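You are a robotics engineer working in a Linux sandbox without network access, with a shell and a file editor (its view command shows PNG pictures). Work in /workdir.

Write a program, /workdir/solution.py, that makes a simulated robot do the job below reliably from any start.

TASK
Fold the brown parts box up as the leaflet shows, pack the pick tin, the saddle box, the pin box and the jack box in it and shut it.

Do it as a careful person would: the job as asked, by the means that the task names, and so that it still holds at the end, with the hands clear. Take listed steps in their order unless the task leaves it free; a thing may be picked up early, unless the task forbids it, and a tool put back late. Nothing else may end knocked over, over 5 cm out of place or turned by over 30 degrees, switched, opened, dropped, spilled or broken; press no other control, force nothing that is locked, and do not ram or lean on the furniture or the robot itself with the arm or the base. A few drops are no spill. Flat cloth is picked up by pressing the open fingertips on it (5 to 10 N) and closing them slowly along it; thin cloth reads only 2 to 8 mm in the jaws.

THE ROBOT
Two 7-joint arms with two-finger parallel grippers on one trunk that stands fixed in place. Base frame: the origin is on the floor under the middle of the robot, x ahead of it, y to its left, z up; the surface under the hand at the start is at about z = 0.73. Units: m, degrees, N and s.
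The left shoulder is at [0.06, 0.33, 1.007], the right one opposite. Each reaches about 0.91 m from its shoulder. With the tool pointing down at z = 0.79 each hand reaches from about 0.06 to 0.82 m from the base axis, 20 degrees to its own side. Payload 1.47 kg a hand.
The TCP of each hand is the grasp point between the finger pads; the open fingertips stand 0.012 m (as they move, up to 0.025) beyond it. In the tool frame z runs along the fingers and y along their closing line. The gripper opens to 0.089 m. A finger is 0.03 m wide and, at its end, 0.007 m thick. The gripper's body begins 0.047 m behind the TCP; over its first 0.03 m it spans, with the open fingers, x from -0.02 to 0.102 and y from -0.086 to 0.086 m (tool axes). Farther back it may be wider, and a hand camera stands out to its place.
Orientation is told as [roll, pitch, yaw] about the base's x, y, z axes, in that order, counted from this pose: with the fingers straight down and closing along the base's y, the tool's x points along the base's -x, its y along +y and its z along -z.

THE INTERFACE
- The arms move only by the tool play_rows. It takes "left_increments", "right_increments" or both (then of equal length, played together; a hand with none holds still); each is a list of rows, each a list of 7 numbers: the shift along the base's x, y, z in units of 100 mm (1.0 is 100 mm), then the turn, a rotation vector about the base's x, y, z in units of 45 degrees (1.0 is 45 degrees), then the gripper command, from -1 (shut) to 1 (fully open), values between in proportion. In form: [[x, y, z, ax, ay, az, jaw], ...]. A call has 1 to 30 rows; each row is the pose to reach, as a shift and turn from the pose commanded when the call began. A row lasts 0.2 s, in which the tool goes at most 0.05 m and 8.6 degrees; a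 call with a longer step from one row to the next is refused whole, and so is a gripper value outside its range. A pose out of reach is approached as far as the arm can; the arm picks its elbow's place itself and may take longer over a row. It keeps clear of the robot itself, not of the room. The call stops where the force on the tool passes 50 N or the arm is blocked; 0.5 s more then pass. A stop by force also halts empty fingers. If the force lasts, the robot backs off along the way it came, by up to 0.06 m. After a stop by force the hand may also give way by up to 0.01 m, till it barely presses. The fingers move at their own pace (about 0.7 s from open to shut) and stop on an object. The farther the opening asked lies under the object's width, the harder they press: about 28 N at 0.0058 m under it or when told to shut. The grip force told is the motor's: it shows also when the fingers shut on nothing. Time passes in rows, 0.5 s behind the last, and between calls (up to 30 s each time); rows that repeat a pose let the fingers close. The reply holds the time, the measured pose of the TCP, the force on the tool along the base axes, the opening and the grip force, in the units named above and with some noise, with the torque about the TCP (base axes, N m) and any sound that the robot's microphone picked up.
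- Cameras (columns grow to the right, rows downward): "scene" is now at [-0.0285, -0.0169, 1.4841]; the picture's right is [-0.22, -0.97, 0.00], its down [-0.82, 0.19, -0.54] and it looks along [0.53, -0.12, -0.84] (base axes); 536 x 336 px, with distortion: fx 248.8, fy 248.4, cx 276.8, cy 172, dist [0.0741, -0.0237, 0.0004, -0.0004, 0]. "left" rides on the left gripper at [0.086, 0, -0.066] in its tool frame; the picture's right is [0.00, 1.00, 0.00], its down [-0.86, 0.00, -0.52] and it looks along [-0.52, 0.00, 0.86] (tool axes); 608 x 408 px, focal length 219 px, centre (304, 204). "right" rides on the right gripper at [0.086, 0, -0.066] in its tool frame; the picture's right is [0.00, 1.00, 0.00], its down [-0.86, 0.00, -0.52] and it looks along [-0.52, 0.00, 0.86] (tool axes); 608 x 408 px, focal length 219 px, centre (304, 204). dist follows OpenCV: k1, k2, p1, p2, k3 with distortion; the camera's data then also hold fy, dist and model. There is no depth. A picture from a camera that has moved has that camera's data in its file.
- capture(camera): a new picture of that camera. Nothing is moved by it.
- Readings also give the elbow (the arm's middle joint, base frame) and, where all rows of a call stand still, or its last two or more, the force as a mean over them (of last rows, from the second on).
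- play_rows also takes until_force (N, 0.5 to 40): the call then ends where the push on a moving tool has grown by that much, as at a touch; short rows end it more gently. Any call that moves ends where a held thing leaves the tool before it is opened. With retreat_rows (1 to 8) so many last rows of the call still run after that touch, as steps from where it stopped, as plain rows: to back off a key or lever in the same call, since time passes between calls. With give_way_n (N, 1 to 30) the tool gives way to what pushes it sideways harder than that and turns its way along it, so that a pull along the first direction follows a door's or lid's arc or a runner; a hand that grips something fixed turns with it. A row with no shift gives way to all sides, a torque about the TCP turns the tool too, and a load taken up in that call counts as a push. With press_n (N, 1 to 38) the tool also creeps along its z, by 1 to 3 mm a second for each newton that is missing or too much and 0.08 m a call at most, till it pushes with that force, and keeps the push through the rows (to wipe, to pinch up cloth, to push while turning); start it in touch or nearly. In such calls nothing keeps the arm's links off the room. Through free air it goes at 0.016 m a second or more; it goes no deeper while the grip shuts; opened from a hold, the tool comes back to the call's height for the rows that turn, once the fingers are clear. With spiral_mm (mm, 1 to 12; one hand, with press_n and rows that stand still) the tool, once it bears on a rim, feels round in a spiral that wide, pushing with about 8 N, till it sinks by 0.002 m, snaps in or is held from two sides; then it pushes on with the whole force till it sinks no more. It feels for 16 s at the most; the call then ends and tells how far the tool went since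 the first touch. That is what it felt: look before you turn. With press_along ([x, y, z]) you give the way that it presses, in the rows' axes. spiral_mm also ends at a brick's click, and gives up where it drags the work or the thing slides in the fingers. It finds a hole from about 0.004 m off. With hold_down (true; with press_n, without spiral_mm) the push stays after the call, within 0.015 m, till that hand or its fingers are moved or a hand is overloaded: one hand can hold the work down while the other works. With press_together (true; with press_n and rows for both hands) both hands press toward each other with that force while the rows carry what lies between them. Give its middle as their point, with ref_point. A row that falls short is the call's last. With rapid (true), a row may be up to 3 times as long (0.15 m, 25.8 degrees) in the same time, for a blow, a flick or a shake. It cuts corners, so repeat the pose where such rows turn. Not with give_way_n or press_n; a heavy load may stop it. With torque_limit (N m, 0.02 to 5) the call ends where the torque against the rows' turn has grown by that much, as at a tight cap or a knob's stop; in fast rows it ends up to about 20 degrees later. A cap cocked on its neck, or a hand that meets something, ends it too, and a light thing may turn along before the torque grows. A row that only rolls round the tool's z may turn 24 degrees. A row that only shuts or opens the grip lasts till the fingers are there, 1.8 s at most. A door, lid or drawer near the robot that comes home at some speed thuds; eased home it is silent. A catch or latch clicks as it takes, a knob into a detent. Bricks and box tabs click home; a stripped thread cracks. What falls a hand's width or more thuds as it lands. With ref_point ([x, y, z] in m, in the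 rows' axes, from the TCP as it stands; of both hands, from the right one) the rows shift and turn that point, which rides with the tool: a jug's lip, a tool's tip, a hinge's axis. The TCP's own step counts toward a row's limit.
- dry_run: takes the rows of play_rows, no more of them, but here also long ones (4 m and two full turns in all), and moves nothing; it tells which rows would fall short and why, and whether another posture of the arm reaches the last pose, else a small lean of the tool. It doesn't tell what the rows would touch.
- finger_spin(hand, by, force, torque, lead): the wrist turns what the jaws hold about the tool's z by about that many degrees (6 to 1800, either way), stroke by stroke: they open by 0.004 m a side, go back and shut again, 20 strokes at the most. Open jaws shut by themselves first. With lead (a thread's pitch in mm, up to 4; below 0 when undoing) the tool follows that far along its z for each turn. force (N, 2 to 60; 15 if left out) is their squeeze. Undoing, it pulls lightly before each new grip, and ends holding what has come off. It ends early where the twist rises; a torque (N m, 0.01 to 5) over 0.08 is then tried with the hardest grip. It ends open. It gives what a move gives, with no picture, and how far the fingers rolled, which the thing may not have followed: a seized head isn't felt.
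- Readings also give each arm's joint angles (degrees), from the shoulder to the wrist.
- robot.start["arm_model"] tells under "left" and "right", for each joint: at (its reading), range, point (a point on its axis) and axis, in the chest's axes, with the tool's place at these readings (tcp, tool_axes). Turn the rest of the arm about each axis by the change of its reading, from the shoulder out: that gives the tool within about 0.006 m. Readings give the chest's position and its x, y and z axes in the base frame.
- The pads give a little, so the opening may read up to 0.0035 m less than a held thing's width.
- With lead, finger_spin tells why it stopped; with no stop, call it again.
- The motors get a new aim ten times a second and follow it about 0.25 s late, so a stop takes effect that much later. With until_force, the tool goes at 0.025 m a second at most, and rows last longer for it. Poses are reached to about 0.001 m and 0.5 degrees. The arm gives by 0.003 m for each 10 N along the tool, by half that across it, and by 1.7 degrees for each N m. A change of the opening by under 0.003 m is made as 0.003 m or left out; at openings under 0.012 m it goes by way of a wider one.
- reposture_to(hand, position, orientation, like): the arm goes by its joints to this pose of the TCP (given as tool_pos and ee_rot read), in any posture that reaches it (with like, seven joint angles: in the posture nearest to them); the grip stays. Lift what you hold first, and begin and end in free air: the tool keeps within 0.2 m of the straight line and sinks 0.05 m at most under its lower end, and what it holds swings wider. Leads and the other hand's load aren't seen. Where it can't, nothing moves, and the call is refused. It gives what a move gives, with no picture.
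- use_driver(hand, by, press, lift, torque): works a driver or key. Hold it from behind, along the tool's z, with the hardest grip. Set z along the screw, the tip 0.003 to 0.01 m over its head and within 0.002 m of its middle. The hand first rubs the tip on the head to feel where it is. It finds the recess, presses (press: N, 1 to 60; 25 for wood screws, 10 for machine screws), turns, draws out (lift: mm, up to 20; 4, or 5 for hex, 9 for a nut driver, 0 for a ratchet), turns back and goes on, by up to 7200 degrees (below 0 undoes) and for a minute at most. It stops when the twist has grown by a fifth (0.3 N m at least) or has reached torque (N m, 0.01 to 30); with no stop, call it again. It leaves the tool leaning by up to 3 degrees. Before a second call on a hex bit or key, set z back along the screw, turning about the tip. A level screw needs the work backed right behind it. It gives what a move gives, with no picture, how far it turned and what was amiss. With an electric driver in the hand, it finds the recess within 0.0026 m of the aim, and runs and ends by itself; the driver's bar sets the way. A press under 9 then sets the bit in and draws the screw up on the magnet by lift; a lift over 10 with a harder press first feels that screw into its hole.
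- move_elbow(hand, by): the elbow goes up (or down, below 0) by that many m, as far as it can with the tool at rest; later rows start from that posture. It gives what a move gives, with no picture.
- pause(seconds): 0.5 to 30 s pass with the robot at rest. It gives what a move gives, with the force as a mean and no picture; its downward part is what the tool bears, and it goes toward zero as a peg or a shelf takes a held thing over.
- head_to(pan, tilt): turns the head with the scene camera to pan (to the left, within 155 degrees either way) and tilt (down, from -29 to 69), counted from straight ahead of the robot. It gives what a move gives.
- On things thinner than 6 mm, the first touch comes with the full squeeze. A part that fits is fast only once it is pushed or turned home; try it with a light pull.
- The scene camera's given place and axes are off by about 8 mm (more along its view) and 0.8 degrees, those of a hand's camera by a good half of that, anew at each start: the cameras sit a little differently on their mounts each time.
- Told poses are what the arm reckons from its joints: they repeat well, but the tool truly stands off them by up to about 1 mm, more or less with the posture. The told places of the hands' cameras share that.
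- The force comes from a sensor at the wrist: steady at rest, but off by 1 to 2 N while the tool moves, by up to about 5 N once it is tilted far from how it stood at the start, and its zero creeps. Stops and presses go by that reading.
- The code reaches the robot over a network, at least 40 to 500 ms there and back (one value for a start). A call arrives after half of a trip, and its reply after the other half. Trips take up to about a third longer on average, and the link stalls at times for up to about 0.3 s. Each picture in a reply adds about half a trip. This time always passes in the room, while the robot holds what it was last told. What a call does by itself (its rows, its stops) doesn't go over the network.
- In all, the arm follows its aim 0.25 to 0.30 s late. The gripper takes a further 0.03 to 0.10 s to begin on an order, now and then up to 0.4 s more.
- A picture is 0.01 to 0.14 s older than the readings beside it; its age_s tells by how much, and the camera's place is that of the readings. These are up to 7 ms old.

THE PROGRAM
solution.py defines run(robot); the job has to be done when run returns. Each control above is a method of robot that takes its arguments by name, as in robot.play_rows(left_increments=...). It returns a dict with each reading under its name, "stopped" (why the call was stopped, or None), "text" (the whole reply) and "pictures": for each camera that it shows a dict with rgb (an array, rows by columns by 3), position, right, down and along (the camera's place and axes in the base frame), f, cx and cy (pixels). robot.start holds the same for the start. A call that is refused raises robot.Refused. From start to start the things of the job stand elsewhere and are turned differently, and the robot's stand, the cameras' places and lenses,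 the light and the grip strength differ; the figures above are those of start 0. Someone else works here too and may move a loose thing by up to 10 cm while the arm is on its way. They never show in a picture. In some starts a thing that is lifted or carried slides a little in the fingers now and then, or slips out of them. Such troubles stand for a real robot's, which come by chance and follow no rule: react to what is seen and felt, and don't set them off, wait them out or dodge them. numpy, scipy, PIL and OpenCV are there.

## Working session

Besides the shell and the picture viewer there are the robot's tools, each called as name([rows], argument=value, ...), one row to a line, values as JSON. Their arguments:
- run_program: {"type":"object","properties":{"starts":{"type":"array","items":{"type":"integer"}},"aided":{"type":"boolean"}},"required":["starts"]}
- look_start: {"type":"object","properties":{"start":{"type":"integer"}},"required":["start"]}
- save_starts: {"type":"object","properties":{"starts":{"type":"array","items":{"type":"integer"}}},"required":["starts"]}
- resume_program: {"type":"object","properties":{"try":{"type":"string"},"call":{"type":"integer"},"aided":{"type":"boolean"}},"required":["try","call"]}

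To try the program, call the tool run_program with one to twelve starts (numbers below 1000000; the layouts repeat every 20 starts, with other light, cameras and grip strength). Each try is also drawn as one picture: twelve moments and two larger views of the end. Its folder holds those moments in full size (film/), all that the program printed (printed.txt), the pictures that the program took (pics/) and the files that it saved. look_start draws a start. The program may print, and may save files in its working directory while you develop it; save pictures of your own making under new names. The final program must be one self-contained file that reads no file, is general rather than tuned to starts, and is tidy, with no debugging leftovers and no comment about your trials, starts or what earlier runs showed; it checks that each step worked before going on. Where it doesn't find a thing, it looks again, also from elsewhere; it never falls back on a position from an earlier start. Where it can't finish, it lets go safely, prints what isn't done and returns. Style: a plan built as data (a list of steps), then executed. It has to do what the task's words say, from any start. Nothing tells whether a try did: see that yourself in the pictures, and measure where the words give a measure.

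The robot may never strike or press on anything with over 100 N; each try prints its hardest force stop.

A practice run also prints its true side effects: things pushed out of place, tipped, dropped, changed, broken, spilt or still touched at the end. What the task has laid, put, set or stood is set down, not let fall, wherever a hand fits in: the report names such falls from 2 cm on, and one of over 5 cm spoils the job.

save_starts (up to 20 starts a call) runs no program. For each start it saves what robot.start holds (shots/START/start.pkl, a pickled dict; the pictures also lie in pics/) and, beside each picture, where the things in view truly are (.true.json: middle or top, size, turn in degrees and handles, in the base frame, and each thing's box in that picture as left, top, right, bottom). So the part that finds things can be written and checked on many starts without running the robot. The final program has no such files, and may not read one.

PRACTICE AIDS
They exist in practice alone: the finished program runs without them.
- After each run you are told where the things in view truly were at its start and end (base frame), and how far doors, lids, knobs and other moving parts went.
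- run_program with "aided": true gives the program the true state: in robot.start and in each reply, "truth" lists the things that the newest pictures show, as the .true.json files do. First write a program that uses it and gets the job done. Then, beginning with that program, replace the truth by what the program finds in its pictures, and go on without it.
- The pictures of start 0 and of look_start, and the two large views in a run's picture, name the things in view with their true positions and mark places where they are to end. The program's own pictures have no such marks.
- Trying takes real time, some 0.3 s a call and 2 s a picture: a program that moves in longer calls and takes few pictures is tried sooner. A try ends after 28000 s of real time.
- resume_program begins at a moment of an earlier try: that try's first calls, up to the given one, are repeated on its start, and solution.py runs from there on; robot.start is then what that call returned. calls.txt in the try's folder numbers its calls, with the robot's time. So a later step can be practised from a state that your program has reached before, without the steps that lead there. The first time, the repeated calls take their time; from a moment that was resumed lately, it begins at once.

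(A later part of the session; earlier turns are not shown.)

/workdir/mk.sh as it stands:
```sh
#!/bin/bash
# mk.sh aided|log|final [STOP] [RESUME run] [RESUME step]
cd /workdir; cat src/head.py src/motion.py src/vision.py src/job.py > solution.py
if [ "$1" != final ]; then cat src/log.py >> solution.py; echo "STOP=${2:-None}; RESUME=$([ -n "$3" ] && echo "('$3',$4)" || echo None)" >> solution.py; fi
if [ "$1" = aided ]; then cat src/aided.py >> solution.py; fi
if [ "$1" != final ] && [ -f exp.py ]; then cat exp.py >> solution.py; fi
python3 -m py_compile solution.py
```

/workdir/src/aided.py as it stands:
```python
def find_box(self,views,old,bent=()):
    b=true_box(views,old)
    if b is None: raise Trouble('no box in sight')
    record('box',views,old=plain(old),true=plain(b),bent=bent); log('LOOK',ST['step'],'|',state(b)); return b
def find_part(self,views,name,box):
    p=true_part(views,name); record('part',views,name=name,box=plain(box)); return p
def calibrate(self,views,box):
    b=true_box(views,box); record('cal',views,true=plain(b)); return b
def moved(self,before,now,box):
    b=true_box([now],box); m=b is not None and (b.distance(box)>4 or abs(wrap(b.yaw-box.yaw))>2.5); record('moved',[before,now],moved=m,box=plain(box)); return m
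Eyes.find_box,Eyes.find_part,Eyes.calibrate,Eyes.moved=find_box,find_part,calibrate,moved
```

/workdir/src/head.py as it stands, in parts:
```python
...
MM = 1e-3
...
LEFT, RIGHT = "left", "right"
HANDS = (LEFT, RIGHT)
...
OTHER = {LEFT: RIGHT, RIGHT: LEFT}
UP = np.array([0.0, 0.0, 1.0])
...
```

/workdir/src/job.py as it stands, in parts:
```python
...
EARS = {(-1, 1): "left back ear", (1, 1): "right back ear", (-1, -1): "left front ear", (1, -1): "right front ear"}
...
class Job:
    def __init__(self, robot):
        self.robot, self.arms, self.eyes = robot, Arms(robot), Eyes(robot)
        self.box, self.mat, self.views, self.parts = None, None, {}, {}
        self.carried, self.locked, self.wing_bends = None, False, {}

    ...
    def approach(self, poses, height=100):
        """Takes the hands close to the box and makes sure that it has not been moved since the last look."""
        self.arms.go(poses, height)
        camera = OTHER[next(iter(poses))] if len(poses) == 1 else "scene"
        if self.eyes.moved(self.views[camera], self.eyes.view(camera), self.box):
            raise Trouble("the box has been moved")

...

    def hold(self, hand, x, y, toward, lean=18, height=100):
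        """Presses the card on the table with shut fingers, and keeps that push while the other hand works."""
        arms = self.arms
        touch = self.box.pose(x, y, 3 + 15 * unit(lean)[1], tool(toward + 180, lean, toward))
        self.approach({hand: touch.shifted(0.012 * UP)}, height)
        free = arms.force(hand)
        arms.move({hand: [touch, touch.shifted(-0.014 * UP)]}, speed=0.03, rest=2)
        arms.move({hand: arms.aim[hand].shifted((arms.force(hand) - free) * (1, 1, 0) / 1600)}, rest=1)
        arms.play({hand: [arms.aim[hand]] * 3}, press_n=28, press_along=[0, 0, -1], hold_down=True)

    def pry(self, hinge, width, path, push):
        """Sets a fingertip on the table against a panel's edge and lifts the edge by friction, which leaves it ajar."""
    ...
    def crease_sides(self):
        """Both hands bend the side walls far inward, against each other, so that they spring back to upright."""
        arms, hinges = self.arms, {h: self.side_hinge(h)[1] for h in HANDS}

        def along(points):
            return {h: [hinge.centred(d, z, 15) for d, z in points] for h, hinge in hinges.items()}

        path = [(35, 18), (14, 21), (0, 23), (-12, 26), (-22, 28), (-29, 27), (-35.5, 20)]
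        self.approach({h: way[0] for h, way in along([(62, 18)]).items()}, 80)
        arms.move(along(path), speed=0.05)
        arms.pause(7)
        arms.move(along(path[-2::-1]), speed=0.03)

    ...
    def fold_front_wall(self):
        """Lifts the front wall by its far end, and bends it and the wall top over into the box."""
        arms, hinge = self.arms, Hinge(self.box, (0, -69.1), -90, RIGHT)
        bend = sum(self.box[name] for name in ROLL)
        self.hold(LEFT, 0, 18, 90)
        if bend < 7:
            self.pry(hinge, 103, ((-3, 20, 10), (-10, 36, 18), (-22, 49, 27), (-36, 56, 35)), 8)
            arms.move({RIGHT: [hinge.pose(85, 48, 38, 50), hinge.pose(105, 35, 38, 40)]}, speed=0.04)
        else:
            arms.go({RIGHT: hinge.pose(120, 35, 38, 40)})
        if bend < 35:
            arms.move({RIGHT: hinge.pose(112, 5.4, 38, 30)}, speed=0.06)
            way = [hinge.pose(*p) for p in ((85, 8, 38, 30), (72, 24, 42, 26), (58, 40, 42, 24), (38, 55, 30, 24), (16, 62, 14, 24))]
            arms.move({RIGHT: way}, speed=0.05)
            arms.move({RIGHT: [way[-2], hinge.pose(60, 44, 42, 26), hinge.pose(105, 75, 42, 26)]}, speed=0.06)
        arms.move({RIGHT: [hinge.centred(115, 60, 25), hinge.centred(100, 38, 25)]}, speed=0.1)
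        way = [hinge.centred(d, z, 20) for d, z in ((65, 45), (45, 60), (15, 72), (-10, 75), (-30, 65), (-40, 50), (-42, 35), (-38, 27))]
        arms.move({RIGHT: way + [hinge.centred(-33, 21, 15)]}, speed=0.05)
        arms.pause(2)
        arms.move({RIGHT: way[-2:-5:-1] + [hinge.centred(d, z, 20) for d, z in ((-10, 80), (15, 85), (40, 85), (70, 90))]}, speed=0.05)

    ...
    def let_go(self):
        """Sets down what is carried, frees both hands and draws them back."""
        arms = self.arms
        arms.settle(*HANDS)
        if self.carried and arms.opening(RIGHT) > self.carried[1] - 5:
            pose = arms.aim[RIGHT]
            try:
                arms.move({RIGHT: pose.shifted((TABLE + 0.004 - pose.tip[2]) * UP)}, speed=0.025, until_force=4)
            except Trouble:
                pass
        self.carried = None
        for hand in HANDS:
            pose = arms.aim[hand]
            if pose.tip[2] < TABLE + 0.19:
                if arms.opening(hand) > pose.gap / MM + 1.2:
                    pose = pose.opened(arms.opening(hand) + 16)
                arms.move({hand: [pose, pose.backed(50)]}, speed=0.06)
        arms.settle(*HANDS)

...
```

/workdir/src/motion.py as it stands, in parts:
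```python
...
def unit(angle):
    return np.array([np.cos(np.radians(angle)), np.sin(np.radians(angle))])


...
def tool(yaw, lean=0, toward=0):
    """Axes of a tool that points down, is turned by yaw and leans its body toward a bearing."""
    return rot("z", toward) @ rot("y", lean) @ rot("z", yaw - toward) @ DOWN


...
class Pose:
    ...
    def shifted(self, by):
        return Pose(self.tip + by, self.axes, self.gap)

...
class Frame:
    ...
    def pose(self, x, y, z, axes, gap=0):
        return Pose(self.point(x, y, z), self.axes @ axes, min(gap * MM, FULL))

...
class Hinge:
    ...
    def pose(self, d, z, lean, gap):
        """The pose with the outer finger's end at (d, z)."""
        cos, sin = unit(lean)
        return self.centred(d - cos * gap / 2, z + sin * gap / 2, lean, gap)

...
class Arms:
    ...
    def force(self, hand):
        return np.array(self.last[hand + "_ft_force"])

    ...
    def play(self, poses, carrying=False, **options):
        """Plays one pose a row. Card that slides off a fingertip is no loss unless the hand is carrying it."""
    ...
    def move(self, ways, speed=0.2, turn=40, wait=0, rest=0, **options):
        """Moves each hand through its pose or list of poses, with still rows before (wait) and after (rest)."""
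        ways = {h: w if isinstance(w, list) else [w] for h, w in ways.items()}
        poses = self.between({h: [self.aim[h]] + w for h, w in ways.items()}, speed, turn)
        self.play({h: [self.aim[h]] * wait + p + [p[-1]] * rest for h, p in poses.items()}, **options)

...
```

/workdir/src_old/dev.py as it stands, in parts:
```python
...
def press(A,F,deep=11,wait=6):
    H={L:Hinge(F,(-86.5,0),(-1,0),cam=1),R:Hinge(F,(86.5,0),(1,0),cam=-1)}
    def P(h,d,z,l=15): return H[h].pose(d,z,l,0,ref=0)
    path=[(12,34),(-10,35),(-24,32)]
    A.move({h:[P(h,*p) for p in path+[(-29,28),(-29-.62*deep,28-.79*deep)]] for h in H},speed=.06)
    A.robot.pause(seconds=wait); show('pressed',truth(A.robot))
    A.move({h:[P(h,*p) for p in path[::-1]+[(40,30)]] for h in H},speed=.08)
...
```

```bash
cd /workdir && grep -n "^==" runs/059_start1/log.txt; awk '/== fold the front wall/{f=1} f{print}' runs/059_start1/log.txt | head -70 | cut -c1-260
```

```text
1:== find the blank (after call 0)
32:== set the saddle box aside (after call 24)
33:== set the pin box aside (after call 24)
68:== set the pick tin aside (after call 47)
91:== set the jack box aside (after call 61)
114:== raise the first side (after call 75)
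170:== raise the second side (after call 101)
223:== crease the sides (after call 126)
246:== turn the front to the right hand (after call 136)
265:== fold the back ears in (after call 147)
305:== fold the front ears in (after call 165)
345:== fold the front wall up (after call 183)
391:== roll the inner wall into its slots (after call 206)
== fold the front wall up (after call 183)
#184 355.4 fold_front_wall/hold/approach/go   
     l q=[15, 19, 19, 134, 27, 21, 97] p=[447.4, 41.9, 773.0] f=[0.4, -0.1, 0.1] o=0.0 
#186 358.1 fold_front_wall/hold   
     l q=[15, 21, 19, 133, 27, 18, 96] p=[448.5, 41.6, 760.4] f=[-8.1, 4.2, 27.0] o=0.0 
#187 359.2 fold_front_wall/hold   
     l q=[15, 21, 20, 134, 28, 17, 95] p=[448.1, 41.7, 760.5] f=[1.7, -0.7, 22.4] o=0.0 
#188 360.6 fold_front_wall/hold ['press_n', 'press_along', 'hold_down']  
     l q=[15, 21, 20, 134, 28, 17, 96] p=[448.1, 41.7, 760.4] f=[-1.2, 0.4, 29.3] o=0.0 
#189 362.8 fold_front_wall/pry/go   
     r q=[6, 14, 19, 138, -4, 28, 28] p=[444.9, -134.9, 774.1] f=[0.0, 0.6, 0.4] o=50.3 
#190 364.4 fold_front_wall/pry   
     r q=[7, 17, 18, 138, -6, 24, 30] p=[445.6, -135.2, 753.9] f=[0.0, 0.4, 2.3] o=50.3 
#191 365.4 fold_front_wall/pry   
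     r q=[8, 17, 18, 138, -6, 25, 30] p=[445.4, -133.2, 754.7] f=[-0.1, 0.4, 0.1] o=50.3 
#192 372.0 fold_front_wall/pry ['press_n', 'press_along']  
     r q=[-19, 10, 40, 140, 57, 32, -29] p=[446.2, -104.4, 819.9] f=[0.3, 1.1, 1.5] o=49.0 
     T WT=13 IW=-2 [448, 18, 731, 0.0, 0]
#193 374.4 fold_front_wall   
     r q=[-24, 13, 36, 142, 59, 36, -41] p=[445.1, -154.9, 796.1] f=[0.3, 1.6, 1.6] o=39.4 
#194 375.7 fold_front_wall   
     r q=[-25, 19, 35, 141, 60, 32, -46] p=[445.9, -166.1, 763.9] f=[0.5, 1.4, 1.3] o=29.6 
#195 379.7 fold_front_wall   
     r q=[2, 11, 29, 135, 14, 29, 20] p=[446.3, -62.2, 820.1] f=[0.8, -2.2, 2.6] o=25.2 
     T LS=79 RS=80 LFE=84 RFE=84 FW=68 WT=25 IW=4 [449, 18, 731, 0.0, 0]
#196 382.7 fold_front_wall   
     r q=[-28, 6, 35, 142, 60, 45, -41] p=[444.6, -162.9, 831.7] f=[0.6, 1.7, 1.6] o=24.8 
     T LFE=76 RFE=76 FW=31 WT=16 IW=1 [449, 18, 731, 0.0, 0]
#197 384.5 fold_front_wall   
     r q=[-20, 11, 36, 143, 42, 28, -22] p=[445.4, -160.6, 789.6] f=[0.3, 1.0, 0.8] o=0.0 
#198 389.5 fold_front_wall  stopped in row 22 (right hand): the force on the tool passed its limit at 58 N (the readings are from after the stop); the commanded pose is now the measured one 
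     r q=[-2, 17, 36, 132, 17, 24, 17] p=[449.1, -22.7, 814.6] f=[-1.7, -1.5, 7.9] o=0.0 {'stops so far': '1, the hardest at 58 N'}
     T LFE=112 RFE=113 FW=94 WT=51 IW=19 [451, 22, 731, 0.0, 0]
#199 391.3 let_go   
     l q=[14, 12, 18, 136, 28, 24, 96] p=[448.0, 59.7, 806.7] f=[0.4, 0.0, 0.0] o=0.0 {'stops so far': '1, the hardest at 58 N'}
#200 393.1 let_go   
     r q=[-6, 8, 38, 133, 23, 32, 13] p=[448.6, -40.5, 858.6] f=[0.1, 0.7, 0.5] o=0.0 {'stops so far': '1, the hardest at 58 N'}
     T LFE=78 RFE=78 FW=50 WT=26 IW=9 [450, 70, 732, 0.0, 0]
#201 394.5 look/withdraw   
     l q=[14, 5, 17, 135, 26, 32, 100] p=[448.8, 59.7, 857.5] f=[0.5, -0.1, 0.1] o=0.0 {'stops so far': '1, the hardest at 58 N'}
#202 398.3 look/withdraw/go   
     l q=[-1, 0, -8, 118, 21, 68, -18] p=[516.7, 326.7, 972.4] f=[0.6, -0.2, 0.1] o=0.0 
     r q=[-15, 0, 26, 119, 23, 60, 0] p=[517.4, -169.9, 972.4] f=[0.3, 0.8, 0.6] o=0.0 {'stops so far': '1, the hardest at 58 N'}
#203 399.8 look/straighten ['hand', 'position', 'orientation', 'like']  
     r q=[-15, 0, 26, 119, 23, 60, 0] p=[517.2, -169.6, 973.5] f=[0.1, 0.9, 0.9] o=0.0 {'stops so far': '1, the hardest at 58 N'}
LOOK fold the front wall up | (450,70,0) LS=79 FW=50 WT=26 IW=9 RS=79
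== roll the inner wall into its slots (after call 206)
#207 404.9 roll_inner_wall/hold/approach/go   
     l q=[15, 15, 13, 137, 34, 23, 86] p=[449.2, 95.0, 772.3] f=[0.4, 0.3, -0.1] o=0.0 {'stops so far': '1, the hardest at 58 N'}
#209 407.5 roll_inner_wall/hold   
     l q=[15, 18, 13, 137, 35, 21, 85] p=[451.2, 95.4, 760.4] f=[-10.0, 4.8, 31.5] o=0.0 {'stops so far': '1, the hardest at 58 N'}
#210 408.7 roll_inner_wall/hold   
     l q=[14, 17, 14, 138, 37, 19, 83] p=[450.8, 95.5, 760.5] f=[1.4, -0.6, 24.2] o=0.0 {'stops so far': '1, the hardest at 58 N'}
#211 410.2 roll_inner_wall/hold ['press_n', 'press_along', 'hold_down']  
     l q=[14, 17, 14, 138, 37, 19, 83] p=[450.8, 95.5, 760.5] f=[0.3, -0.1, 28.1] o=0.0 {'stops so far': '1, the hardest at 58 N'}
#212 412.4 roll_inner_wall/go   
     r q=[-9, 14, 31, 136, 77, 40, -46] p=[449.6, -51.1, 830.0] f=[0.8, 2.0, 2.0] o=79.9 {'stops so far': '1, the hardest at 58 N'}
#213 414.0 roll_inner_wall   
     r q=[-5, 22, 32, 132, 82, 34, -51] p=[449.5, -17.8, 798.6] f=[0.7, 1.9, 1.7] o=79.9 {'stops so far': '1, the hardest at 58 N'}
#214 419.8 roll_inner_wall   
     r q=[46, 26, -5, 118, 5, 36, 38] p=[450.2, 14.2, 775.5] f=[3.3, 12.6, 3.4] o=45.9 {'stops so far': '1, the hardest at 58 N'}
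     T LS=86 RS=86 LFE=88 RFE=88 FW=81 WT=17 IW=103 [451, 69, 731, 0.0, 0]
#215 421.2 roll_inner_wall   
     r q=[47, 26, -6, 117, 4, 36, 38] p=[450.1, 15.0, 772.7] f=[-0.8, -3.0, 6.2] o=46.2 {'stops so far': '1, the hardest at 58 N'}
     T FW=82 IW=107 [451, 69, 731, 0.0, 0]
#216 422.9 roll_inner_wall   
     r q=[42, 25, -2, 121, 10, 31, 32] p=[450.3, 15.0, 771.8] f=[0.1, 2.1, 3.8] o=43.9 {'stops so far': '1, the hardest at 58 N'}
#217 424.8 roll_inner_wall   
     r q=[49, 28, -7, 114, 1, 40, 42] p=[449.9, 15.6, 766.9] f=[0.1, -2.4, 0.0] o=42.5 {'stops so far': '1, the hardest at 58 N'}
     T FW=86 WT=10 IW=121 [450, 69, 731, 0.0, 0]
```

```bash
cd /workdir && ls runs/059_start1 runs/059_start1/film runs/037*/ ; sed -n 195,200p runs/059_start1/calls.txt; grep -n "def run" -A45 runs/037*/solution.py | cut -c1-240; cat runs/037*/printed.txt | cut -c1-220 | head -40
```

```text
runs/037_start0/:
aims.pkl
calls.txt
film
film.png
pics
printed.txt
solution.py

runs/059_start1:
calls.txt
film
film.png
log.txt
pics
printed.txt
rec.pkl
solution.py
step00.pkl
step01.pkl
step02.pkl
step03.pkl
step04.pkl
step05.pkl
step06.pkl
step07.pkl
step08.pkl
step09.pkl
step10.pkl
step11.pkl
step12.pkl

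runs/059_start1/film:
00_0s.png
01_41s.png
02_76s.png
03_106s.png
04_143s.png
05_187s.png
06_265s.png
07_346s.png
08_400s.png
09_457s.png
10_523s.png
11_560s.png
195 379.7 s play_rows
196 382.7 s play_rows
197 384.5 s play_rows
198 389.5 s play_rows
199 391.3 s play_rows
200 393.1 s play_rows
325:def run(robot):
326-    A=Arms(robot); resume(A,'031_start0')
327-    F=frame(truth(robot))
328-    hold(A,L,F,0,18,90,go=False,deep=16)
329-    F=frame(show('',truth(robot)))
330-    H=Hinge(F,(0,-69.1),(0,-1),cam=-1); h=R
331-    def s(tag,ref=1): H.pr(A,h,tag,ref); show('',truth(robot))
332-    z0=pry(A,R,H,103,((-3,20,10),(-10,36,18),(-22,49,27),(-36,56,35)))
333-    A.move({h:[H.pose(85,48,38,50),H.pose(105,35,38,40)]},speed=.04); A.move({h:H.pose(110,z0+5.4,38,24)},speed=.06); s('back')
334-    for p in ((85,8,38,24),(72,24,42,24),(58,40,42,24),(38,55,30,24)):
335-        A.move({h:H.pose(*p)},speed=.05); s(p)
336-    A.move({h:[H.pose(60,40,42,24),H.pose(76,26,42,24)]},speed=.05); A.move({h:[H.pose(115,40,42,24),H.pose(115,40,25,0,ref=0),H.pose(85,30,25,0,ref=0)]},speed=.1); s('off')
337-    for p in ((65,45),(45,60),(15,72),(-10,75),(-30,65),(-40,50),(-42,35),(-38,27)):
338-        A.move({h:H.pose(*p,20,0,ref=0)},speed=.05); s(p,0)
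hold [ 3.3 16.8  6.9] [ 0.5 -1.9 25. ]
 [457, 15, 731, -1, 0] LS=83 RS=84 LFE=71 RFE=69 LBE=79 RBE=77
top  [62.8 56.4  0.6] [-0.2 -0.1 -0.1] 49.7 
 [457, 16, 731, -1, 0] WT=10 IW=-2
back  [109.8   5.6  -0.1] [-0.4  0.4  0.3] 23.7 
 [457, 16, 731, -1, 0] 
(85, 8, 38, 24)  [84.9  8.2 -0.6] [ 0.8 -0.1  0.6] 23.7 
 [457, 17, 731, -1, 0] FW=3 WT=16 IW=3
(72, 24, 42, 24)  [72.5 24.3 -0.2] [ 2.1 -0.6  0.2] 24.1 
 [457, 17, 731, -1, 0] FW=11 WT=22 IW=6
(58, 40, 42, 24)  [60.1 39.7 -0.6] [ 3.8 -0.4  0.3] 24.1 
 [457, 17, 731, -1, 0] FW=21 WT=25 IW=8
(38, 55, 30, 24)  [39.6 55.7 -0.6] [3.7 0.7 0.2] 24.1 
 [457, 17, 731, -1, 0] LS=78 RS=77 LFE=75 RFE=74 FW=45 WT=23 IW=6
off  [90.6 31.1 -0.2] [ 8.9  5.2 -3.2] 0.0 
 [457, 17, 731, -1, 0] LFE=71 RFE=69 FW=3 WT=33 IW=13
(65, 45)  [67.1 46.9  0.6] [3.5 3.8 0.1] 0.0 
 [457, 17, 731, -1, 0] FW=5 WT=58
(45, 60)  [46.2 60.5  0.3] [ 2.5  3.3 -1.2] 0.0 
 [457, 17, 731, -1, 0] FW=19 WT=65
(15, 72)  [15.3 72.2 -0.3] [2.5 1.  0.3] 0.0 
 [457, 17, 731, -1, 0] LS=76 RS=75 LFE=73 RFE=72 FW=43 WT=68 IW=11
(-10, 75)  [-10.2  75.3  -0.6] [1.7 0.9 0.1] 0.0 
 [457, 17, 731, -1, 0] LFE=82 RFE=81 FW=65 WT=65 IW=9
(-30, 65)  [-30.8  66.9  -0.1] [ 0.8  4.  -0.1] 0.0 
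 [457, 17, 731, -1, 0] LS=78 RS=78 LFE=98 RFE=99 FW=80 WT=68
(-40, 50)  [-40.9  51.5  -0.3] [ 0.3  3.6 -0.9] 0.0 
 [457, 17, 731, -1, 0] LS=88 RS=89 LFE=92 RFE=91 FW=88 WT=86 IW=12
(-42, 35)  [-43.4  39.5   0.5] [ 0.1  7.7 -0.4] 0.0 
 [457, 17, 731, -1, 0] LS=90 LFE=90 FW=90 WT=98 IW=18
(-38, 27)  [-41.3  31.3   0.7] [-2.5  7.7  0.4] 0.0 
 [457, 17, 731, -1, 0] IW=38
```

```bash
cd /workdir && grep -n "def run" -A30 runs/038*/solution.py | cut -c1-240; cat runs/038*/printed.txt | cut -c1-220 | head -40;  grep -n "def hold" -A14 runs/037*/solution.py | cut -c1-240
```

```text
325:def run(robot):
326-    A=Arms(robot); resume(A,'037_start0')
327-    F=frame(truth(robot))
328-    H=Hinge(F,(0,-69.1),(0,-1),cam=-1); h=R
329-    def s(tag,ref=1): H.pr(A,h,tag,ref); show('',truth(robot))
330-    A.move({h:H.pose(-33,21,15,0,ref=0)},speed=.04,rest=10); s('more',0)
331-    A.move({h:[H.pose(*p,20,0,ref=0) for p in ((-42,35),(-40,50),(-30,65),(-10,80),(15,85),(40,85))]},speed=.05); s('rel',0)
332-    A.move({h:[H.pose(70,90,30,0,ref=0),H.pose(62,55,50,80)]},speed=.12)
333-    A.move({h:H.pose(32,28,50,80)},speed=.06); s('straddle')
334-    for p in ((16,33,50,80),(1,36,50,80),(1,34,48,58)):
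335-        A.move({h:H.pose(*p)},speed=.04); s(p)
336-    for i,o in (((-43,53),(1,22)),((-41,32),(1,17)),((-28,18),(1,15)),((-16,15),(1,15)),((-9,15),(1.5,15)),((-4,15),(-3,15))):
337-        A.move({h:tips(H,i,o)},speed=.04,turn=25); s(i)
338-    print([k for k in A.last if k not in robot.start])
339-    A.move({h:H.pose(-3.5,15,0,40,ref=0)},speed=.04); s('open')
more  [-36.9  24.2  -0.2] [-3.   5.  -0.4] 0.0 
 [457, 17, 731, -1, 0] LS=90 RS=90 LFE=90 RFE=90 LBE=79 RBE=77 FW=90 WT=98 IW=51
rel  [39.6 85.1 -1. ] [0.1 0.2 0.2] 0.0 
 [457, 17, 731, -1, 0] LS=88 RS=88 LFE=85 RFE=85 FW=47 WT=55 IW=25
straddle  [32.2 27.9 -0.8] [-0.1  0.1  0.3] 80.3 
 [457, 17, 731, -1, 0] 
(16, 33, 50, 80)  [16.  33.5 -0.3] [ 1.  -0.5  1.2] 80.3 
 [457, 17, 731, -1, 0] RS=86 FW=63
(1, 36, 50, 80)  [ 2.3 36.5 -0.4] [ 2.4 -0.9  0.9] 80.9 
 [457, 17, 731, -1, 0] LS=86 LFE=89 RFE=89 FW=86
(1, 34, 48, 58)  [ 1.2 35.1 -0.7] [2.2 1.1 1.2] 58.0 
 [457, 17, 731, -1, 0] 
(-43, 53)  [ 1.5 23.3 -0.2] [1.5 1.4 0.2] 54.0 
 [457, 17, 731, -1, 0] WT=67 IW=28
(-41, 32)  [ 1.2 17.6 -0.5] [-0.6  1.2  0.6] 45.2 
 [457, 17, 731, -1, 0] LS=88 RS=88 WT=84 IW=36
(-28, 18)  [ 1.2 16.4  0.2] [ 0.7  3.4 -0.4] 30.0 
 [457, 17, 731, -1, 0] LS=90 RS=90 FW=88 WT=96 IW=50
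(-16, 15)  [ 1.  16.7  0.6] [-2.4  3.9 -1.2] 21.6 
 [458, 17, 731, -1, 0] IW=62
(-9, 15)  [ 3.4 16.8  0.8] [-3.6  1.9  1.3] 21.2 
 [458, 14, 732, -1, 0] IW=65
(-4, 15)  [ 3.9 16.9  0.8] [-3.   3.5  1.4] 21.2 
 [458, 14, 731, -1, 0] WT=94
["right joints allow a turn about the tool's z of"]
open  [16.1 15.   0.3] [-1.8  1.5  1.4] 40.4 
 [458, 14, 731, -1, 0] IW=59
234:def hold(A,h,F,x,y,toward,yaw=None,lean=25,deep=11):
235-    ax=down(toward+180 if yaw is None else yaw,lean,toward)
236-    A.go({h:F.pose(x,y,14,ax)}); 
237-    A.move({h:[F.pose(x,y,9,ax),F.pose(x,y,9-deep,ax)]},speed=.03); print('hold',F.inv(A.measured(h).tip),F.R.T@A.force(h))
238-def lift(A,h,H,w=49.5,t=0):
239-    l0=5; g=50
240-    A.go({h:H.pose(w+6,20,l0,g,t)},.08); A.move({h:[H.pose(w+6,8,l0,g,t),H.pose(w+6,-2,l0,g,t)]},speed=.04); z0=H.where(A,h)[1]; H.pr(A,h,'table')
241-    A.move({h:[H.pose(w+4,z0,l0,g,t),H.pose(w-9,z0,l0,g,t)]},speed=.03); H.pr(A,h,'load')
242-    e=w+1.5
243-    def arc(a,r,lean,gap,under=1.2): return H.pose(e-w+r*cs(a)[0]+under*cs(a)[1],z0+1.2+r*cs(a)[1]-under*cs(a)[0],lean,gap,t)
244-    A.move({h:[arc(a,w-9.5,l0+a*.8,g) for a in (6,12,18,24,30,36,42)]},speed=.04); H.pr(A,h,'lift')
245-    A.move({h:[arc(42,w+8.5,38,g),H.pose(e+6,z0+5.4,38,24,t)]},speed=.06)
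246-    A.move({h:H.pose(e-12,z0+5.4,38,24,t)},speed=.04); H.pr(A,h,'in')
247-    return arc
248-def side(A,h,H):
--
304:def hold(A,h,F,x,y,toward,yaw=None,lean=18,deep=12,go=True):
305-    ax=down(toward+180 if yaw is None else yaw,lean,toward); z=3+15*cs(lean)[1]
306-    if go: A.go({h:F.pose(x,y,z+6,ax)})
307-    else: A.move({h:[A.aim[h].shifted([0,0,.02]),F.pose(x,y,z+6,ax)]},speed=.06)
308-    A.move({h:[F.pose(x,y,z,ax),F.pose(x,y,z-deep,ax)]},speed=.03,rest=2)
309-    A.move({h:A.aim[h].shifted(A.force(h)*[1,1,0]/1600)},rest=1); print('hold',F.inv(A.measured(h).tip),F.R.T@A.force(h))
310-def pry(A,h,H,w,path,n=8,t=0):
311-    g=50
312-    A.go({h:H.pose(w+6,20,3,g,t)},.08); A.move({h:[H.pose(w+6,8,3,g,t),H.pose(w+6,-2,3,g,t)]},speed=.04); z0=H.where(A,h)[1]
313-    A.move({h:H.pose(w+6,z0,3,g,t)})
314-    A.play({h:[A.aim[h]]*8},press_n=n,press_along=list(-H.out)); H.pr(A,h,'edge')
315-    e=H.where(A,h)[0]
316-    A.move({h:[H.pose(e+d,z0+z,l,g,t) for d,z,l in path]},speed=.018,press_n=n,press_along=list(-H.out)); H.pr(A,h,'top'); show('',truth(A.robot))
317-    return e,z0
318-def pry(A,h,H,w,path,n=8,t=0):
```

```bash
cd /workdir
python3 - <<'E'
import re
s=open('src/job.py').read()
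s=s.replace("path = [(35, 18), (14, 21), (0, 23), (-12, 26), (-22, 28), (-29, 27), (-35.5, 20)]","path = [(35, 18), (14, 21), (0, 23), (-12, 26), (-22, 28), (-29, 27), (-35.5, 20), (-37, 11)]")
s=s.replace("""        arms.play({hand: [arms.aim[hand]] * 3}, press_n=28, press_along=[0, 0, -1], hold_down=True)
""","""        arms.play({hand: [arms.aim[hand]] * 3}, press_n=28, press_along=[0, 0, -1], hold_down=True)
        self.holder = hand
""")
s=s.replace("self.carried, self.locked, self.wing_bends = None, False, {}","self.carried, self.holder, self.locked, self.wing_bends = None, LEFT, False, {}")
s=s.replace("""        self.carried = None
        for hand in HANDS:
""","""        self.carried = None
        for hand in (OTHER[self.holder], self.holder):
""")
open('src/job.py','w').write(s)
E
./mk.sh aided 13 059_start1 7; sed -n 223,345p runs/059_start1/log.txt | grep -E "^ +T|LOOK|^==" | cut -c1-200
```

```text
== crease the sides (after call 126)
     T LS=141 RS=141 LFE=-5 RFE=-6 LBE=-5 RBE=-6 [426, 22, 731, -90.0, 0]
     T LS=149 RS=149 LFE=-30 RFE=-30 LBE=-30 RBE=-31 [426, 22, 731, -90.0, 0]
     T LS=88 RS=88 LFE=-13 RFE=-14 LBE=-14 RBE=-14 [427, 22, 732, -90.0, 0]
LOOK crease the sides | (427,22,-90) LS=88 LFE=-13 LBE=-14 RS=88 RFE=-14 RBE=-14
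== turn the front to the right hand (after call 136)
     T RS=90 [427, 22, 731, -90.0, 0]
     T RS=88 [451, 18, 732, 0.0, 0]
LOOK turn the front to the right hand | (451,18,0) 
== fold the back ears in (after call 147)
     T LBE=137 [452, 18, 731, 0.0, 0]
     T LS=84 LBE=92 [452, 18, 731, 0.0, 0]
     T LBE=77 [452, 18, 731, 0.0, 0]
     T RBE=135 [452, 18, 731, 0.0, 0]
     T RS=84 RBE=92 [452, 18, 731, 0.0, 0]
     T RBE=76 [449, 14, 732, -1.0, 0]
LOOK fold the back ears in | (449,14,-1) LS=84 LBE=77 RS=83 RBE=76
== fold the front ears in (after call 165)
     T LS=87 LFE=136 [450, 14, 731, -1.0, 0]
     T LS=85 LFE=93 [450, 14, 731, -1.0, 0]
     T LFE=76 [450, 14, 731, -1.0, 0]
     T RS=87 RFE=137 [450, 14, 731, -1.0, 0]
     T RS=84 RFE=92 [450, 14, 731, -1.0, 0]
     T RFE=77 [447, 18, 732, 0.0, 0]
LOOK fold the front ears in | (447,18,-0) LFE=76 RFE=77
== fold the front wall up (after call 183)
```

resume_program(try="059_start1", call=126, aided=true)

```text
start 1: the program ran to its end; ended at 704 s after 237 calls; force stops 5, the hardest at 57 N; side effects: none; picture: runs/060_start1/film.png
truly, at the start (base frame, m): brown parts box middle [0.481, 0.037, 0.732], turned -60.0 degrees; pick tin middle [0.571, -0.25, 0.738], turned -93.0 degrees; brown parts box inside top [0.483, 0.038, 0.733], turned -60.0 degrees; saddle box middle [0.619, -0.321, 0.738], turned -168.0 degrees; pin box middle [0.548, -0.131, 0.738], turned 57.0 degrees; jack box middle [0.715, -0.15, 0.739], turned 170.0 degrees; brown parts box left side middle [0.425, 0.133, 0.732], turned to -0.0 degrees (shut 90.0, open 0.0); brown parts box left back ear middle [0.506, 0.18, 0.732], turned to -0.0 degrees (shut 90.0, open 0.0); thumb nut middle [0.608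, -0.622, 0.896], turned -90.0 degrees; brown parts box left front ear middle [0.343, 0.085, 0.732], turned to -0.0 degrees (shut 90.0, open 0.0); brown parts box back wall middle [0.562, 0.084, 0.732], turned to -0.1 degrees (shut 90.0, open 0.0); brown parts box front wall middle [0.4, -0.01, 0.732], turned to -0.0 degrees (shut 90.0, open 0.0); thumb nut middle [0.664, -0.622, 0.896], turned -90.0 degrees; brown parts box wall top middle [0.376, -0.025, 0.732], turned to 0.0 degrees (shut 90.0, open 0.0); brown parts box left lid wing middle [0.59, 0.217, 0.731], turned to 0.0 degrees (shut 90.0, open 0.0); brown parts box inner wall middle [0.353, -0.038, 0.732], turned to 0.0 degrees (shut 90.0, open 0.0)
truly, at the end (base frame, m): brown parts box middle [0.426, 0.028, 0.731], turned 7.0 degrees; pick tin middle [0.471, -0.344, 0.738], turned -90.0 degrees; brown parts box inside top [0.426, 0.03, 0.733], turned 7.0 degrees; saddle box middle [0.619, -0.321, 0.738], turned -168.0 degrees; pin box middle [0.381, -0.346, 0.738], turned 90.0 degrees; jack box middle [0.381, -0.435, 0.739], turned 180.0 degrees; brown parts box inner wall middle [0.437, -0.05, 0.786], turned to 71.7 degrees (shut 90.0, open 0.0); brown parts box wall top middle [0.439, -0.072, 0.773], turned to 32.6 degrees (shut 90.0, open 0.0); brown parts box right front ear middle [0.493, -0.032, 0.757], turned to 85.4 degrees (shut 90.0, open 0.0); brown parts box front wall middle [0.437, -0.056, 0.75], turned to 50.1 degrees (shut 90.0, open 0.0); brown parts box lid flap middle [0.393, 0.293, 0.732], turned to -0.0 degrees (shut 90.0, open 0.0); brown parts box right lid wing middle [0.503, 0.225, 0.732], turned to 0.3 degrees (shut 90.0, open 0.0); brown parts box left front ear middle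 [0.377, -0.046, 0.757], turned to 85.4 degrees (shut 90.0, open 0.0); brown parts box lid middle [0.403, 0.209, 0.732], turned to -0.0 degrees (shut 90.0, open 0.0); folded teal t-shirt middle [0.633, 0.483, 0.761], turned -89.0 degrees; brown parts box right side middle [0.513, 0.04, 0.756], turned to 87.8 degrees (shut 90.0, open 0.0)
truly, parts that move: brown parts box left side turns from 90 (shut) to 0 (open) degrees: -0 at the start, -0 to 160.3 on the way, 87.8 at the end; brown parts box left back ear turns from 90 (shut) to 0 (open) degrees: -0 at the start, -70.6 to 140.1 on the way, 78.5 at the end; brown parts box left front ear turns from 90 (shut) to 0 (open) degrees: -0 at the start, -70.2 to 137.4 on the way, 85.4 at the end; brown parts box back wall turns from 90 (shut) to 0 (open) degrees: -0.1 at the start, -0.1 to 0.2 on the way, 0 at the end; brown parts box front wall turns from 90 (shut) to 0 (open) degrees: -0 at the start, -0 to 92.2 on the way, 50.1 at the end; brown parts box wall top turns from 90 (shut) to 0 (open) degrees: 0 at the start, 0 to 58.5 on the way, 32.6 at the end; brown parts box left lid wing turns from 90 (shut) to 0 (open) degrees: 0 at the start, 0 to 0.2 on the way, 0.2 at the end; brown parts box inner wall turns from 90 (shut) to 0 (open) degrees: 0 at the start, -1.6 to 123.6 on the way, 71.7 at the end
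fold the back ears in: stopped in row 14 (right hand): the force on the tool passed its limit at 50 N (the readings are from after the stop); the commanded pose is now the measured one
fold the front ears in: stopped in row 15 (right hand): the force on the tool passed its limit at 50 N (the readings are from after the stop); the commanded pose is now the measured one
fold the front ears in: stopped in row 15 (right hand): the force on the tool passed its limit at 50 N (the readings are from after the stop); the commanded pose is now the measured one
fold the front ears in: stopped in row 15 (right hand): the force on the tool passed its limit at 50 N (the readings are from after the stop); the commanded pose is now the measured one
fold the front wall up: stopped in row 23 (right hand): the force on the tool passed its limit at 57 N (the readings are from after the stop); the commanded pose is now the measured one
FAILED roll the inner wall into its slots
sim 703 calls 363
```

```bash
cd /workdir && awk '/== roll/{exit} {print}' runs/060_start1/log.txt | grep -E "^ +T|LOOK|^==|stopped|crease_sides" -A0 | grep -v "^--" | cut -c1-200 | head -70; grep -A3 "crease_sides" runs/060_start1/log.txt | grep " f=" | cut -c1-150
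```

```text
     T LS=43 RS=46 [424, 22, 731, -90.0, 0]
LOOK  | (424,22,-90) LS=43 RS=46
== crease the sides (after call 130)
#131 233.2 crease_sides/approach/go   
#133 237.4 crease_sides   
     T LS=143 RS=144 LFE=-8 RFE=-10 LBE=-8 RBE=-10 [426, 21, 731, -90.0, 0]
#134 245.2 <module>/crease_sides/pause ['seconds']  
     T LS=160 RS=161 LFE=-70 RFE=-72 LBE=-71 RBE=-72 [427, 21, 731, -90.0, 0]
#135 249.6 crease_sides   
     T LS=93 RS=94 LFE=-35 RFE=-37 LBE=-35 RBE=-37 [427, 21, 731, -90.0, 0]
LOOK crease the sides | (427,21,-90) LS=93 LFE=-35 LBE=-35 RS=94 RFE=-37 RBE=-37
== turn the front to the right hand (after call 140)
     T RS=90 [427, 21, 732, -89.0, 0]
LOOK turn the front to the right hand | (451,20,0) RS=90
== fold the back ears in (after call 151)
     T LS=90 LBE=140 [452, 21, 731, 0.0, 0]
     T LS=88 LBE=95 [452, 21, 731, 0.0, 0]
     T RS=82 LBE=79 [452, 21, 731, 0.0, 0]
#162 304.2 fold_ears  stopped in row 14 (right hand): the force on the tool passed its limit at 50 N (the readings are from after the stop); the commanded pose is now the measured one 
     T RS=126 RBE=-2 [440, 17, 732, 7.0, 0]
     T RS=94 RBE=-8 [438, 17, 731, 7.0, 0]
LOOK fold the back ears in | (438,17,7) LS=87 LBE=79 RS=94 RBE=-8
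     T RS=91 RBE=137 [439, 18, 731, 7.0, 0]
     T RS=88 RBE=93 [439, 18, 731, 7.0, 0]
     T RBE=77 [437, 14, 732, 7.0, 0]
LOOK fold the back ears in | (437,14,7) RS=88 RBE=77
== fold the front ears in (after call 184)
#190 356.9 fold_ears/go  stopped in row 15 (right hand): the force on the tool passed its limit at 50 N (the readings are from after the stop); the commanded pose is now the measured one 
     T LS=81 LFE=-30 [438, 14, 731, 7.0, 0]
LOOK fold the front ears in | (438,14,7) LS=81 LFE=-30
#203 381.4 fold_ears/go  stopped in row 15 (right hand): the force on the tool passed its limit at 50 N (the readings are from after the stop); the commanded pose is now the measured one 
LOOK fold the front ears in | (439,13,7) 
#216 404.4 fold_ears/go  stopped in row 15 (right hand): the force on the tool passed its limit at 50 N (the readings are from after the stop); the commanded pose is now the measured one 
LOOK fold the front ears in | (441,13,7) 
     T LFE=-27 [442, 12, 731, 7.0, 0]
     T LS=88 LFE=137 [442, 12, 731, 7.0, 0]
     T LFE=95 [442, 12, 731, 7.0, 0]
     T RS=81 LFE=77 RFE=-34 [442, 12, 731, 7.0, 0]
     T RS=86 RFE=134 [443, 13, 731, 7.0, 0]
     T RFE=91 [443, 13, 731, 7.0, 0]
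     T RFE=75 [439, 16, 732, 8.0, 0]
LOOK fold the front ears in | (439,16,8) LS=86 LFE=77 RS=85 RFE=75
== fold the front wall up (after call 243)
     T WT=12 IW=-2 [440, 16, 731, 8.0, 0]
     T LS=82 RS=80 LFE=85 RFE=84 FW=68 WT=24 IW=4 [441, 16, 731, 8.0, 0]
     T LFE=77 RFE=75 FW=31 WT=15 IW=1 [441, 16, 731, 8.0, 0]
#258 497.0 fold_front_wall  stopped in row 23 (right hand): the force on the tool passed its limit at 57 N (the readings are from after the stop); the commanded pose is now the measured one 
     T LFE=105 RFE=105 FW=92 WT=49 IW=33 [442, 18, 731, 8.0, 0]
     T LFE=80 RFE=80 FW=48 WT=26 IW=16 [442, 18, 731, 8.0, 0]
LOOK fold the front wall up | (442,18,8) LS=82 LFE=80 FW=48 WT=26 IW=16 RS=82 RFE=80
     T LFE=92 RFE=92 FW=90 WT=30 IW=92 [443, 17, 731, 8.0, 0]
     T LS=85 RS=85 LFE=89 RFE=89 FW=88 WT=42 IW=100 [443, 17, 731, 8.0, 0]
     T LFE=82 RFE=82 FW=46 WT=26 IW=53 [443, 17, 731, 8.0, 0]
LOOK fold the front wall up | (439,19,8) LS=85 IW=53 RS=85
     T LS=89 RS=89 LFE=89 RFE=89 FW=87 WT=44 IW=107 [441, 18, 731, 8.0, 0]
     T LFE=86 RFE=86 FW=50 WT=27 IW=61 [441, 18, 731, 8.0, 0]
LOOK fold the front wall up | (437,21,8) LS=89 LFE=86 IW=61 RS=89 RFE=86
     l q=[7, 8, 12, 147, 33, 23, -11] p=[423.6, 177.9, 770.9] f=[0.2, 0.1, 0.2] o=0.0 
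     r q=[17, 10, 8, 144, 33, 23, -5] p=[425.0, -132.6, 771.3] f=[-0.2, 0.0, 0.8] o=0.0 
     l q=[17, 12, 14, 141, 26, 22, 7] p=[425.6, 86.7, 777.0] f=[-10.6, 22.2, 30.9] o=0.0 
     r q=[27, 16, 9, 136, 26, 22, 12] p=[425.9, -41.7, 777.9] f=[-10.0, -21.9, 31.4] o=0.0 
     l q=[17, 14, 15, 140, 27, 20, 7] p=[426.1, 81.4, 768.1] f=[-1.0, 8.3, 8.9] o=0.0 
     r q=[27, 18, 10, 135, 26, 21, 12] p=[426.2, -36.2, 768.4] f=[-0.6, -8.3, 8.4] o=0.0 
     l q=[10, 9, 14, 146, 32, 22, -6] p=[424.6, 150.8, 771.3] f=[0.3, 0.0, 0.3] o=0.0 
     r q=[20, 12, 10, 142, 32, 22, 0] p=[424.7, -105.8, 772.1] f=[-0.1, 0.5, 0.5] o=0.0 
```

```bash
cd /workdir
python3 - <<'E'
s=open('src/job.py').read()
s=s.replace(", (-35.5, 20), (-37, 11)]",", (-35.5, 20)]")
old=s[s.index("    def hold(self"):s.index("    def pry(")]
new='''    def press(self, hand, touch, clear=12, height=100):
        """Presses the box on the table, and keeps that push while the other hand works."""
        arms = self.arms
        self.approach({hand: touch.shifted(clear * MM * UP)}, height)
        free = arms.force(hand)
        arms.move({hand: [touch, touch.shifted(-0.012 * UP)]}, speed=0.03, rest=2)
        arms.move({hand: arms.aim[hand].shifted((arms.force(hand) - free) * (1, 1, 0) / 1600)}, rest=1)
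        arms.play({hand: [arms.aim[hand]] * 3}, press_n=28, press_along=[0, 0, -1], hold_down=True)
        self.holder = hand

    def hold(self, hand, x, y, toward, lean=18, height=100):
        """Holds a panel down with shut fingers."""
        self.press(hand, self.box.pose(x, y, 3 + 15 * unit(lean)[1], tool(toward + 180, lean, toward)), height=height)

    def hold_sides_up(self):
        """Open fingers, laid across both back ears, keep the side walls upright and the front ears low."""
        self.press(LEFT, self.box.pose(0, 54, 61, tool(90, 75, 90), 89), clear=22, height=120)

'''
s=s.replace(old,new)
s=s.replace("        self.hold(LEFT, 0, 18, 90)\n","        self.hold_sides_up()\n")
open('src/job.py','w').write(s)
E
./mk.sh aided 13 059_start1 11; grep -A2 "crease_sides" runs/059_start1/log.txt | grep " f=" | cut -c1-150
```

```text
     l q=[7, 8, 12, 147, 32, 23, -10] p=[424.1, 177.1, 771.1] f=[0.3, 0.1, 0.4] o=0.0 
     r q=[18, 10, 8, 144, 33, 22, -4] p=[425.7, -132.2, 771.4] f=[0.4, 0.6, 0.9] o=0.0 
     l q=[17, 12, 14, 141, 25, 22, 8] p=[425.0, 88.3, 778.4] f=[-4.6, 20.9, 13.4] o=0.0 
     r q=[27, 15, 9, 136, 25, 22, 13] p=[426.1, -44.0, 778.4] f=[-5.1, -19.8, 15.3] o=0.0 
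     l q=[17, 13, 14, 141, 26, 21, 8] p=[425.8, 83.4, 775.8] f=[-0.7, 11.1, 6.4] o=0.0 
     r q=[27, 16, 9, 136, 25, 22, 13] p=[426.5, -39.5, 775.3] f=[-0.5, -10.6, 6.9] o=0.0 
     l q=[10, 9, 14, 146, 31, 22, -5] p=[424.1, 150.1, 771.1] f=[0.0, -0.1, 0.3] o=0.0 
     r q=[20, 12, 10, 142, 31, 22, 0] p=[425.5, -105.9, 771.7] f=[0.0, 0.5, 0.6] o=0.0 
```

resume_program(try="059_start1", call=183, aided=true)

```text
start 1: the program ran to its end; ended at 515 s after 73 calls; force stops 0; side effects: none; picture: runs/061_start1/film.png
truly, at the start (base frame, m): brown parts box middle [0.481, 0.037, 0.732], turned -60.0 degrees; pick tin middle [0.571, -0.25, 0.738], turned -93.0 degrees; brown parts box inside top [0.483, 0.038, 0.733], turned -60.0 degrees; saddle box middle [0.619, -0.321, 0.738], turned -168.0 degrees; pin box middle [0.548, -0.131, 0.738], turned 57.0 degrees; jack box middle [0.715, -0.15, 0.739], turned 170.0 degrees; brown parts box left side middle [0.425, 0.133, 0.732], turned to -0.0 degrees (shut 90.0, open 0.0); brown parts box left back ear middle [0.506, 0.18, 0.732], turned to -0.0 degrees (shut 90.0, open 0.0); thumb nut middle [0.608, -0.622, 0.896], turned -90.0 degrees; brown parts box left front ear middle [0.343, 0.085, 0.732], turned to -0.0 degrees (shut 90.0, open 0.0); brown parts box back wall middle [0.562, 0.084, 0.732], turned to -0.1 degrees (shut 90.0, open 0.0); brown parts box front wall middle [0.4, -0.01, 0.732], turned to -0.0 degrees (shut 90.0, open 0.0); thumb nut middle [0.664, -0.622, 0.896], turned -90.0 degrees; brown parts box wall top middle [0.376, -0.025, 0.732], turned to 0.0 degrees (shut 90.0, open 0.0); brown parts box left lid wing middle [0.59, 0.217, 0.731], turned to 0.0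 degrees (shut 90.0, open 0.0); brown parts box inner wall middle [0.353, -0.038, 0.732], turned to 0.0 degrees (shut 90.0, open 0.0)
truly, at the end (base frame, m): brown parts box middle [0.44, 0.033, 0.732], turned 0.0 degrees; pick tin middle [0.471, -0.344, 0.738], turned -90.0 degrees; brown parts box inside top [0.44, 0.035, 0.733], turned 0.0 degrees; saddle box middle [0.619, -0.321, 0.738], turned -168.0 degrees; pin box middle [0.381, -0.346, 0.738], turned 90.0 degrees; jack box middle [0.381, -0.435, 0.739], turned 180.0 degrees; brown parts box inner wall middle [0.44, -0.106, 0.754], turned to 0.8 degrees (shut 90.0, open 0.0); brown parts box right front ear middle [0.499, -0.04, 0.757], turned to 76.4 degrees (shut 90.0, open 0.0); brown parts box lid flap middle [0.441, 0.299, 0.731], turned to -0.0 degrees (shut 90.0, open 0.0); brown parts box wall top middle [0.44, -0.088, 0.734], turned to 46.4 degrees (shut 90.0, open 0.0); brown parts box front wall middle [0.44, -0.061, 0.732], turned to -0.2 degrees (shut 90.0, open 0.0); brown parts box right lid wing middle [0.541, 0.218, 0.732], turned to 0.3 degrees (shut 90.0, open 0.0); brown parts box left front ear middle [0.381, -0.039, 0.757], turned to 76.4 degrees (shut 90.0, open 0.0); folded teal t-shirt middle [0.633, 0.483, 0.761], turned -89.0 degrees; brown parts box lid middle [0.441, 0.215, 0.732], turned to 0.0 degrees (shut 90.0, open 0.0); brown parts box right side middle [0.527, 0.033, 0.756], turned to 88.3 degrees (shut 90.0, open 0.0)
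truly, parts that move: brown parts box left side turns from 90 (shut) to 0 (open) degrees: -0 at the start, -0 to 148.9 on the way, 88.2 at the end; brown parts box left back ear turns from 90 (shut) to 0 (open) degrees: -0 at the start, -30.2 to 137.8 on the way, 62.5 at the end; brown parts box left front ear turns from 90 (shut) to 0 (open) degrees: -0 at the start, -29.6 to 136.5 on the way, 76.4 at the end; brown parts box back wall turns from 90 (shut) to 0 (open) degrees: -0.1 at the start, -0.1 to 2.6 on the way, 0 at the end; brown parts box front wall turns from 90 (shut) to 0 (open) degrees: -0 at the start, -0.8 to 1.1 on the way, -0.2 at the end; brown parts box wall top turns from 90 (shut) to 0 (open) degrees: 0 at the start, 0 to 94.5 on the way, 46.4 at the end; brown parts box left lid wing turns from 90 (shut) to 0 (open) degrees: 0 at the start, 0 to 0.2 on the way, 0.1 at the end; brown parts box inner wall turns from 90 (shut) to 0 (open) degrees: 0 at the start, -1.5 to 10.6 on the way, 0.8 at the end
FAILED fold the front wall up
sim 514 calls 256
```

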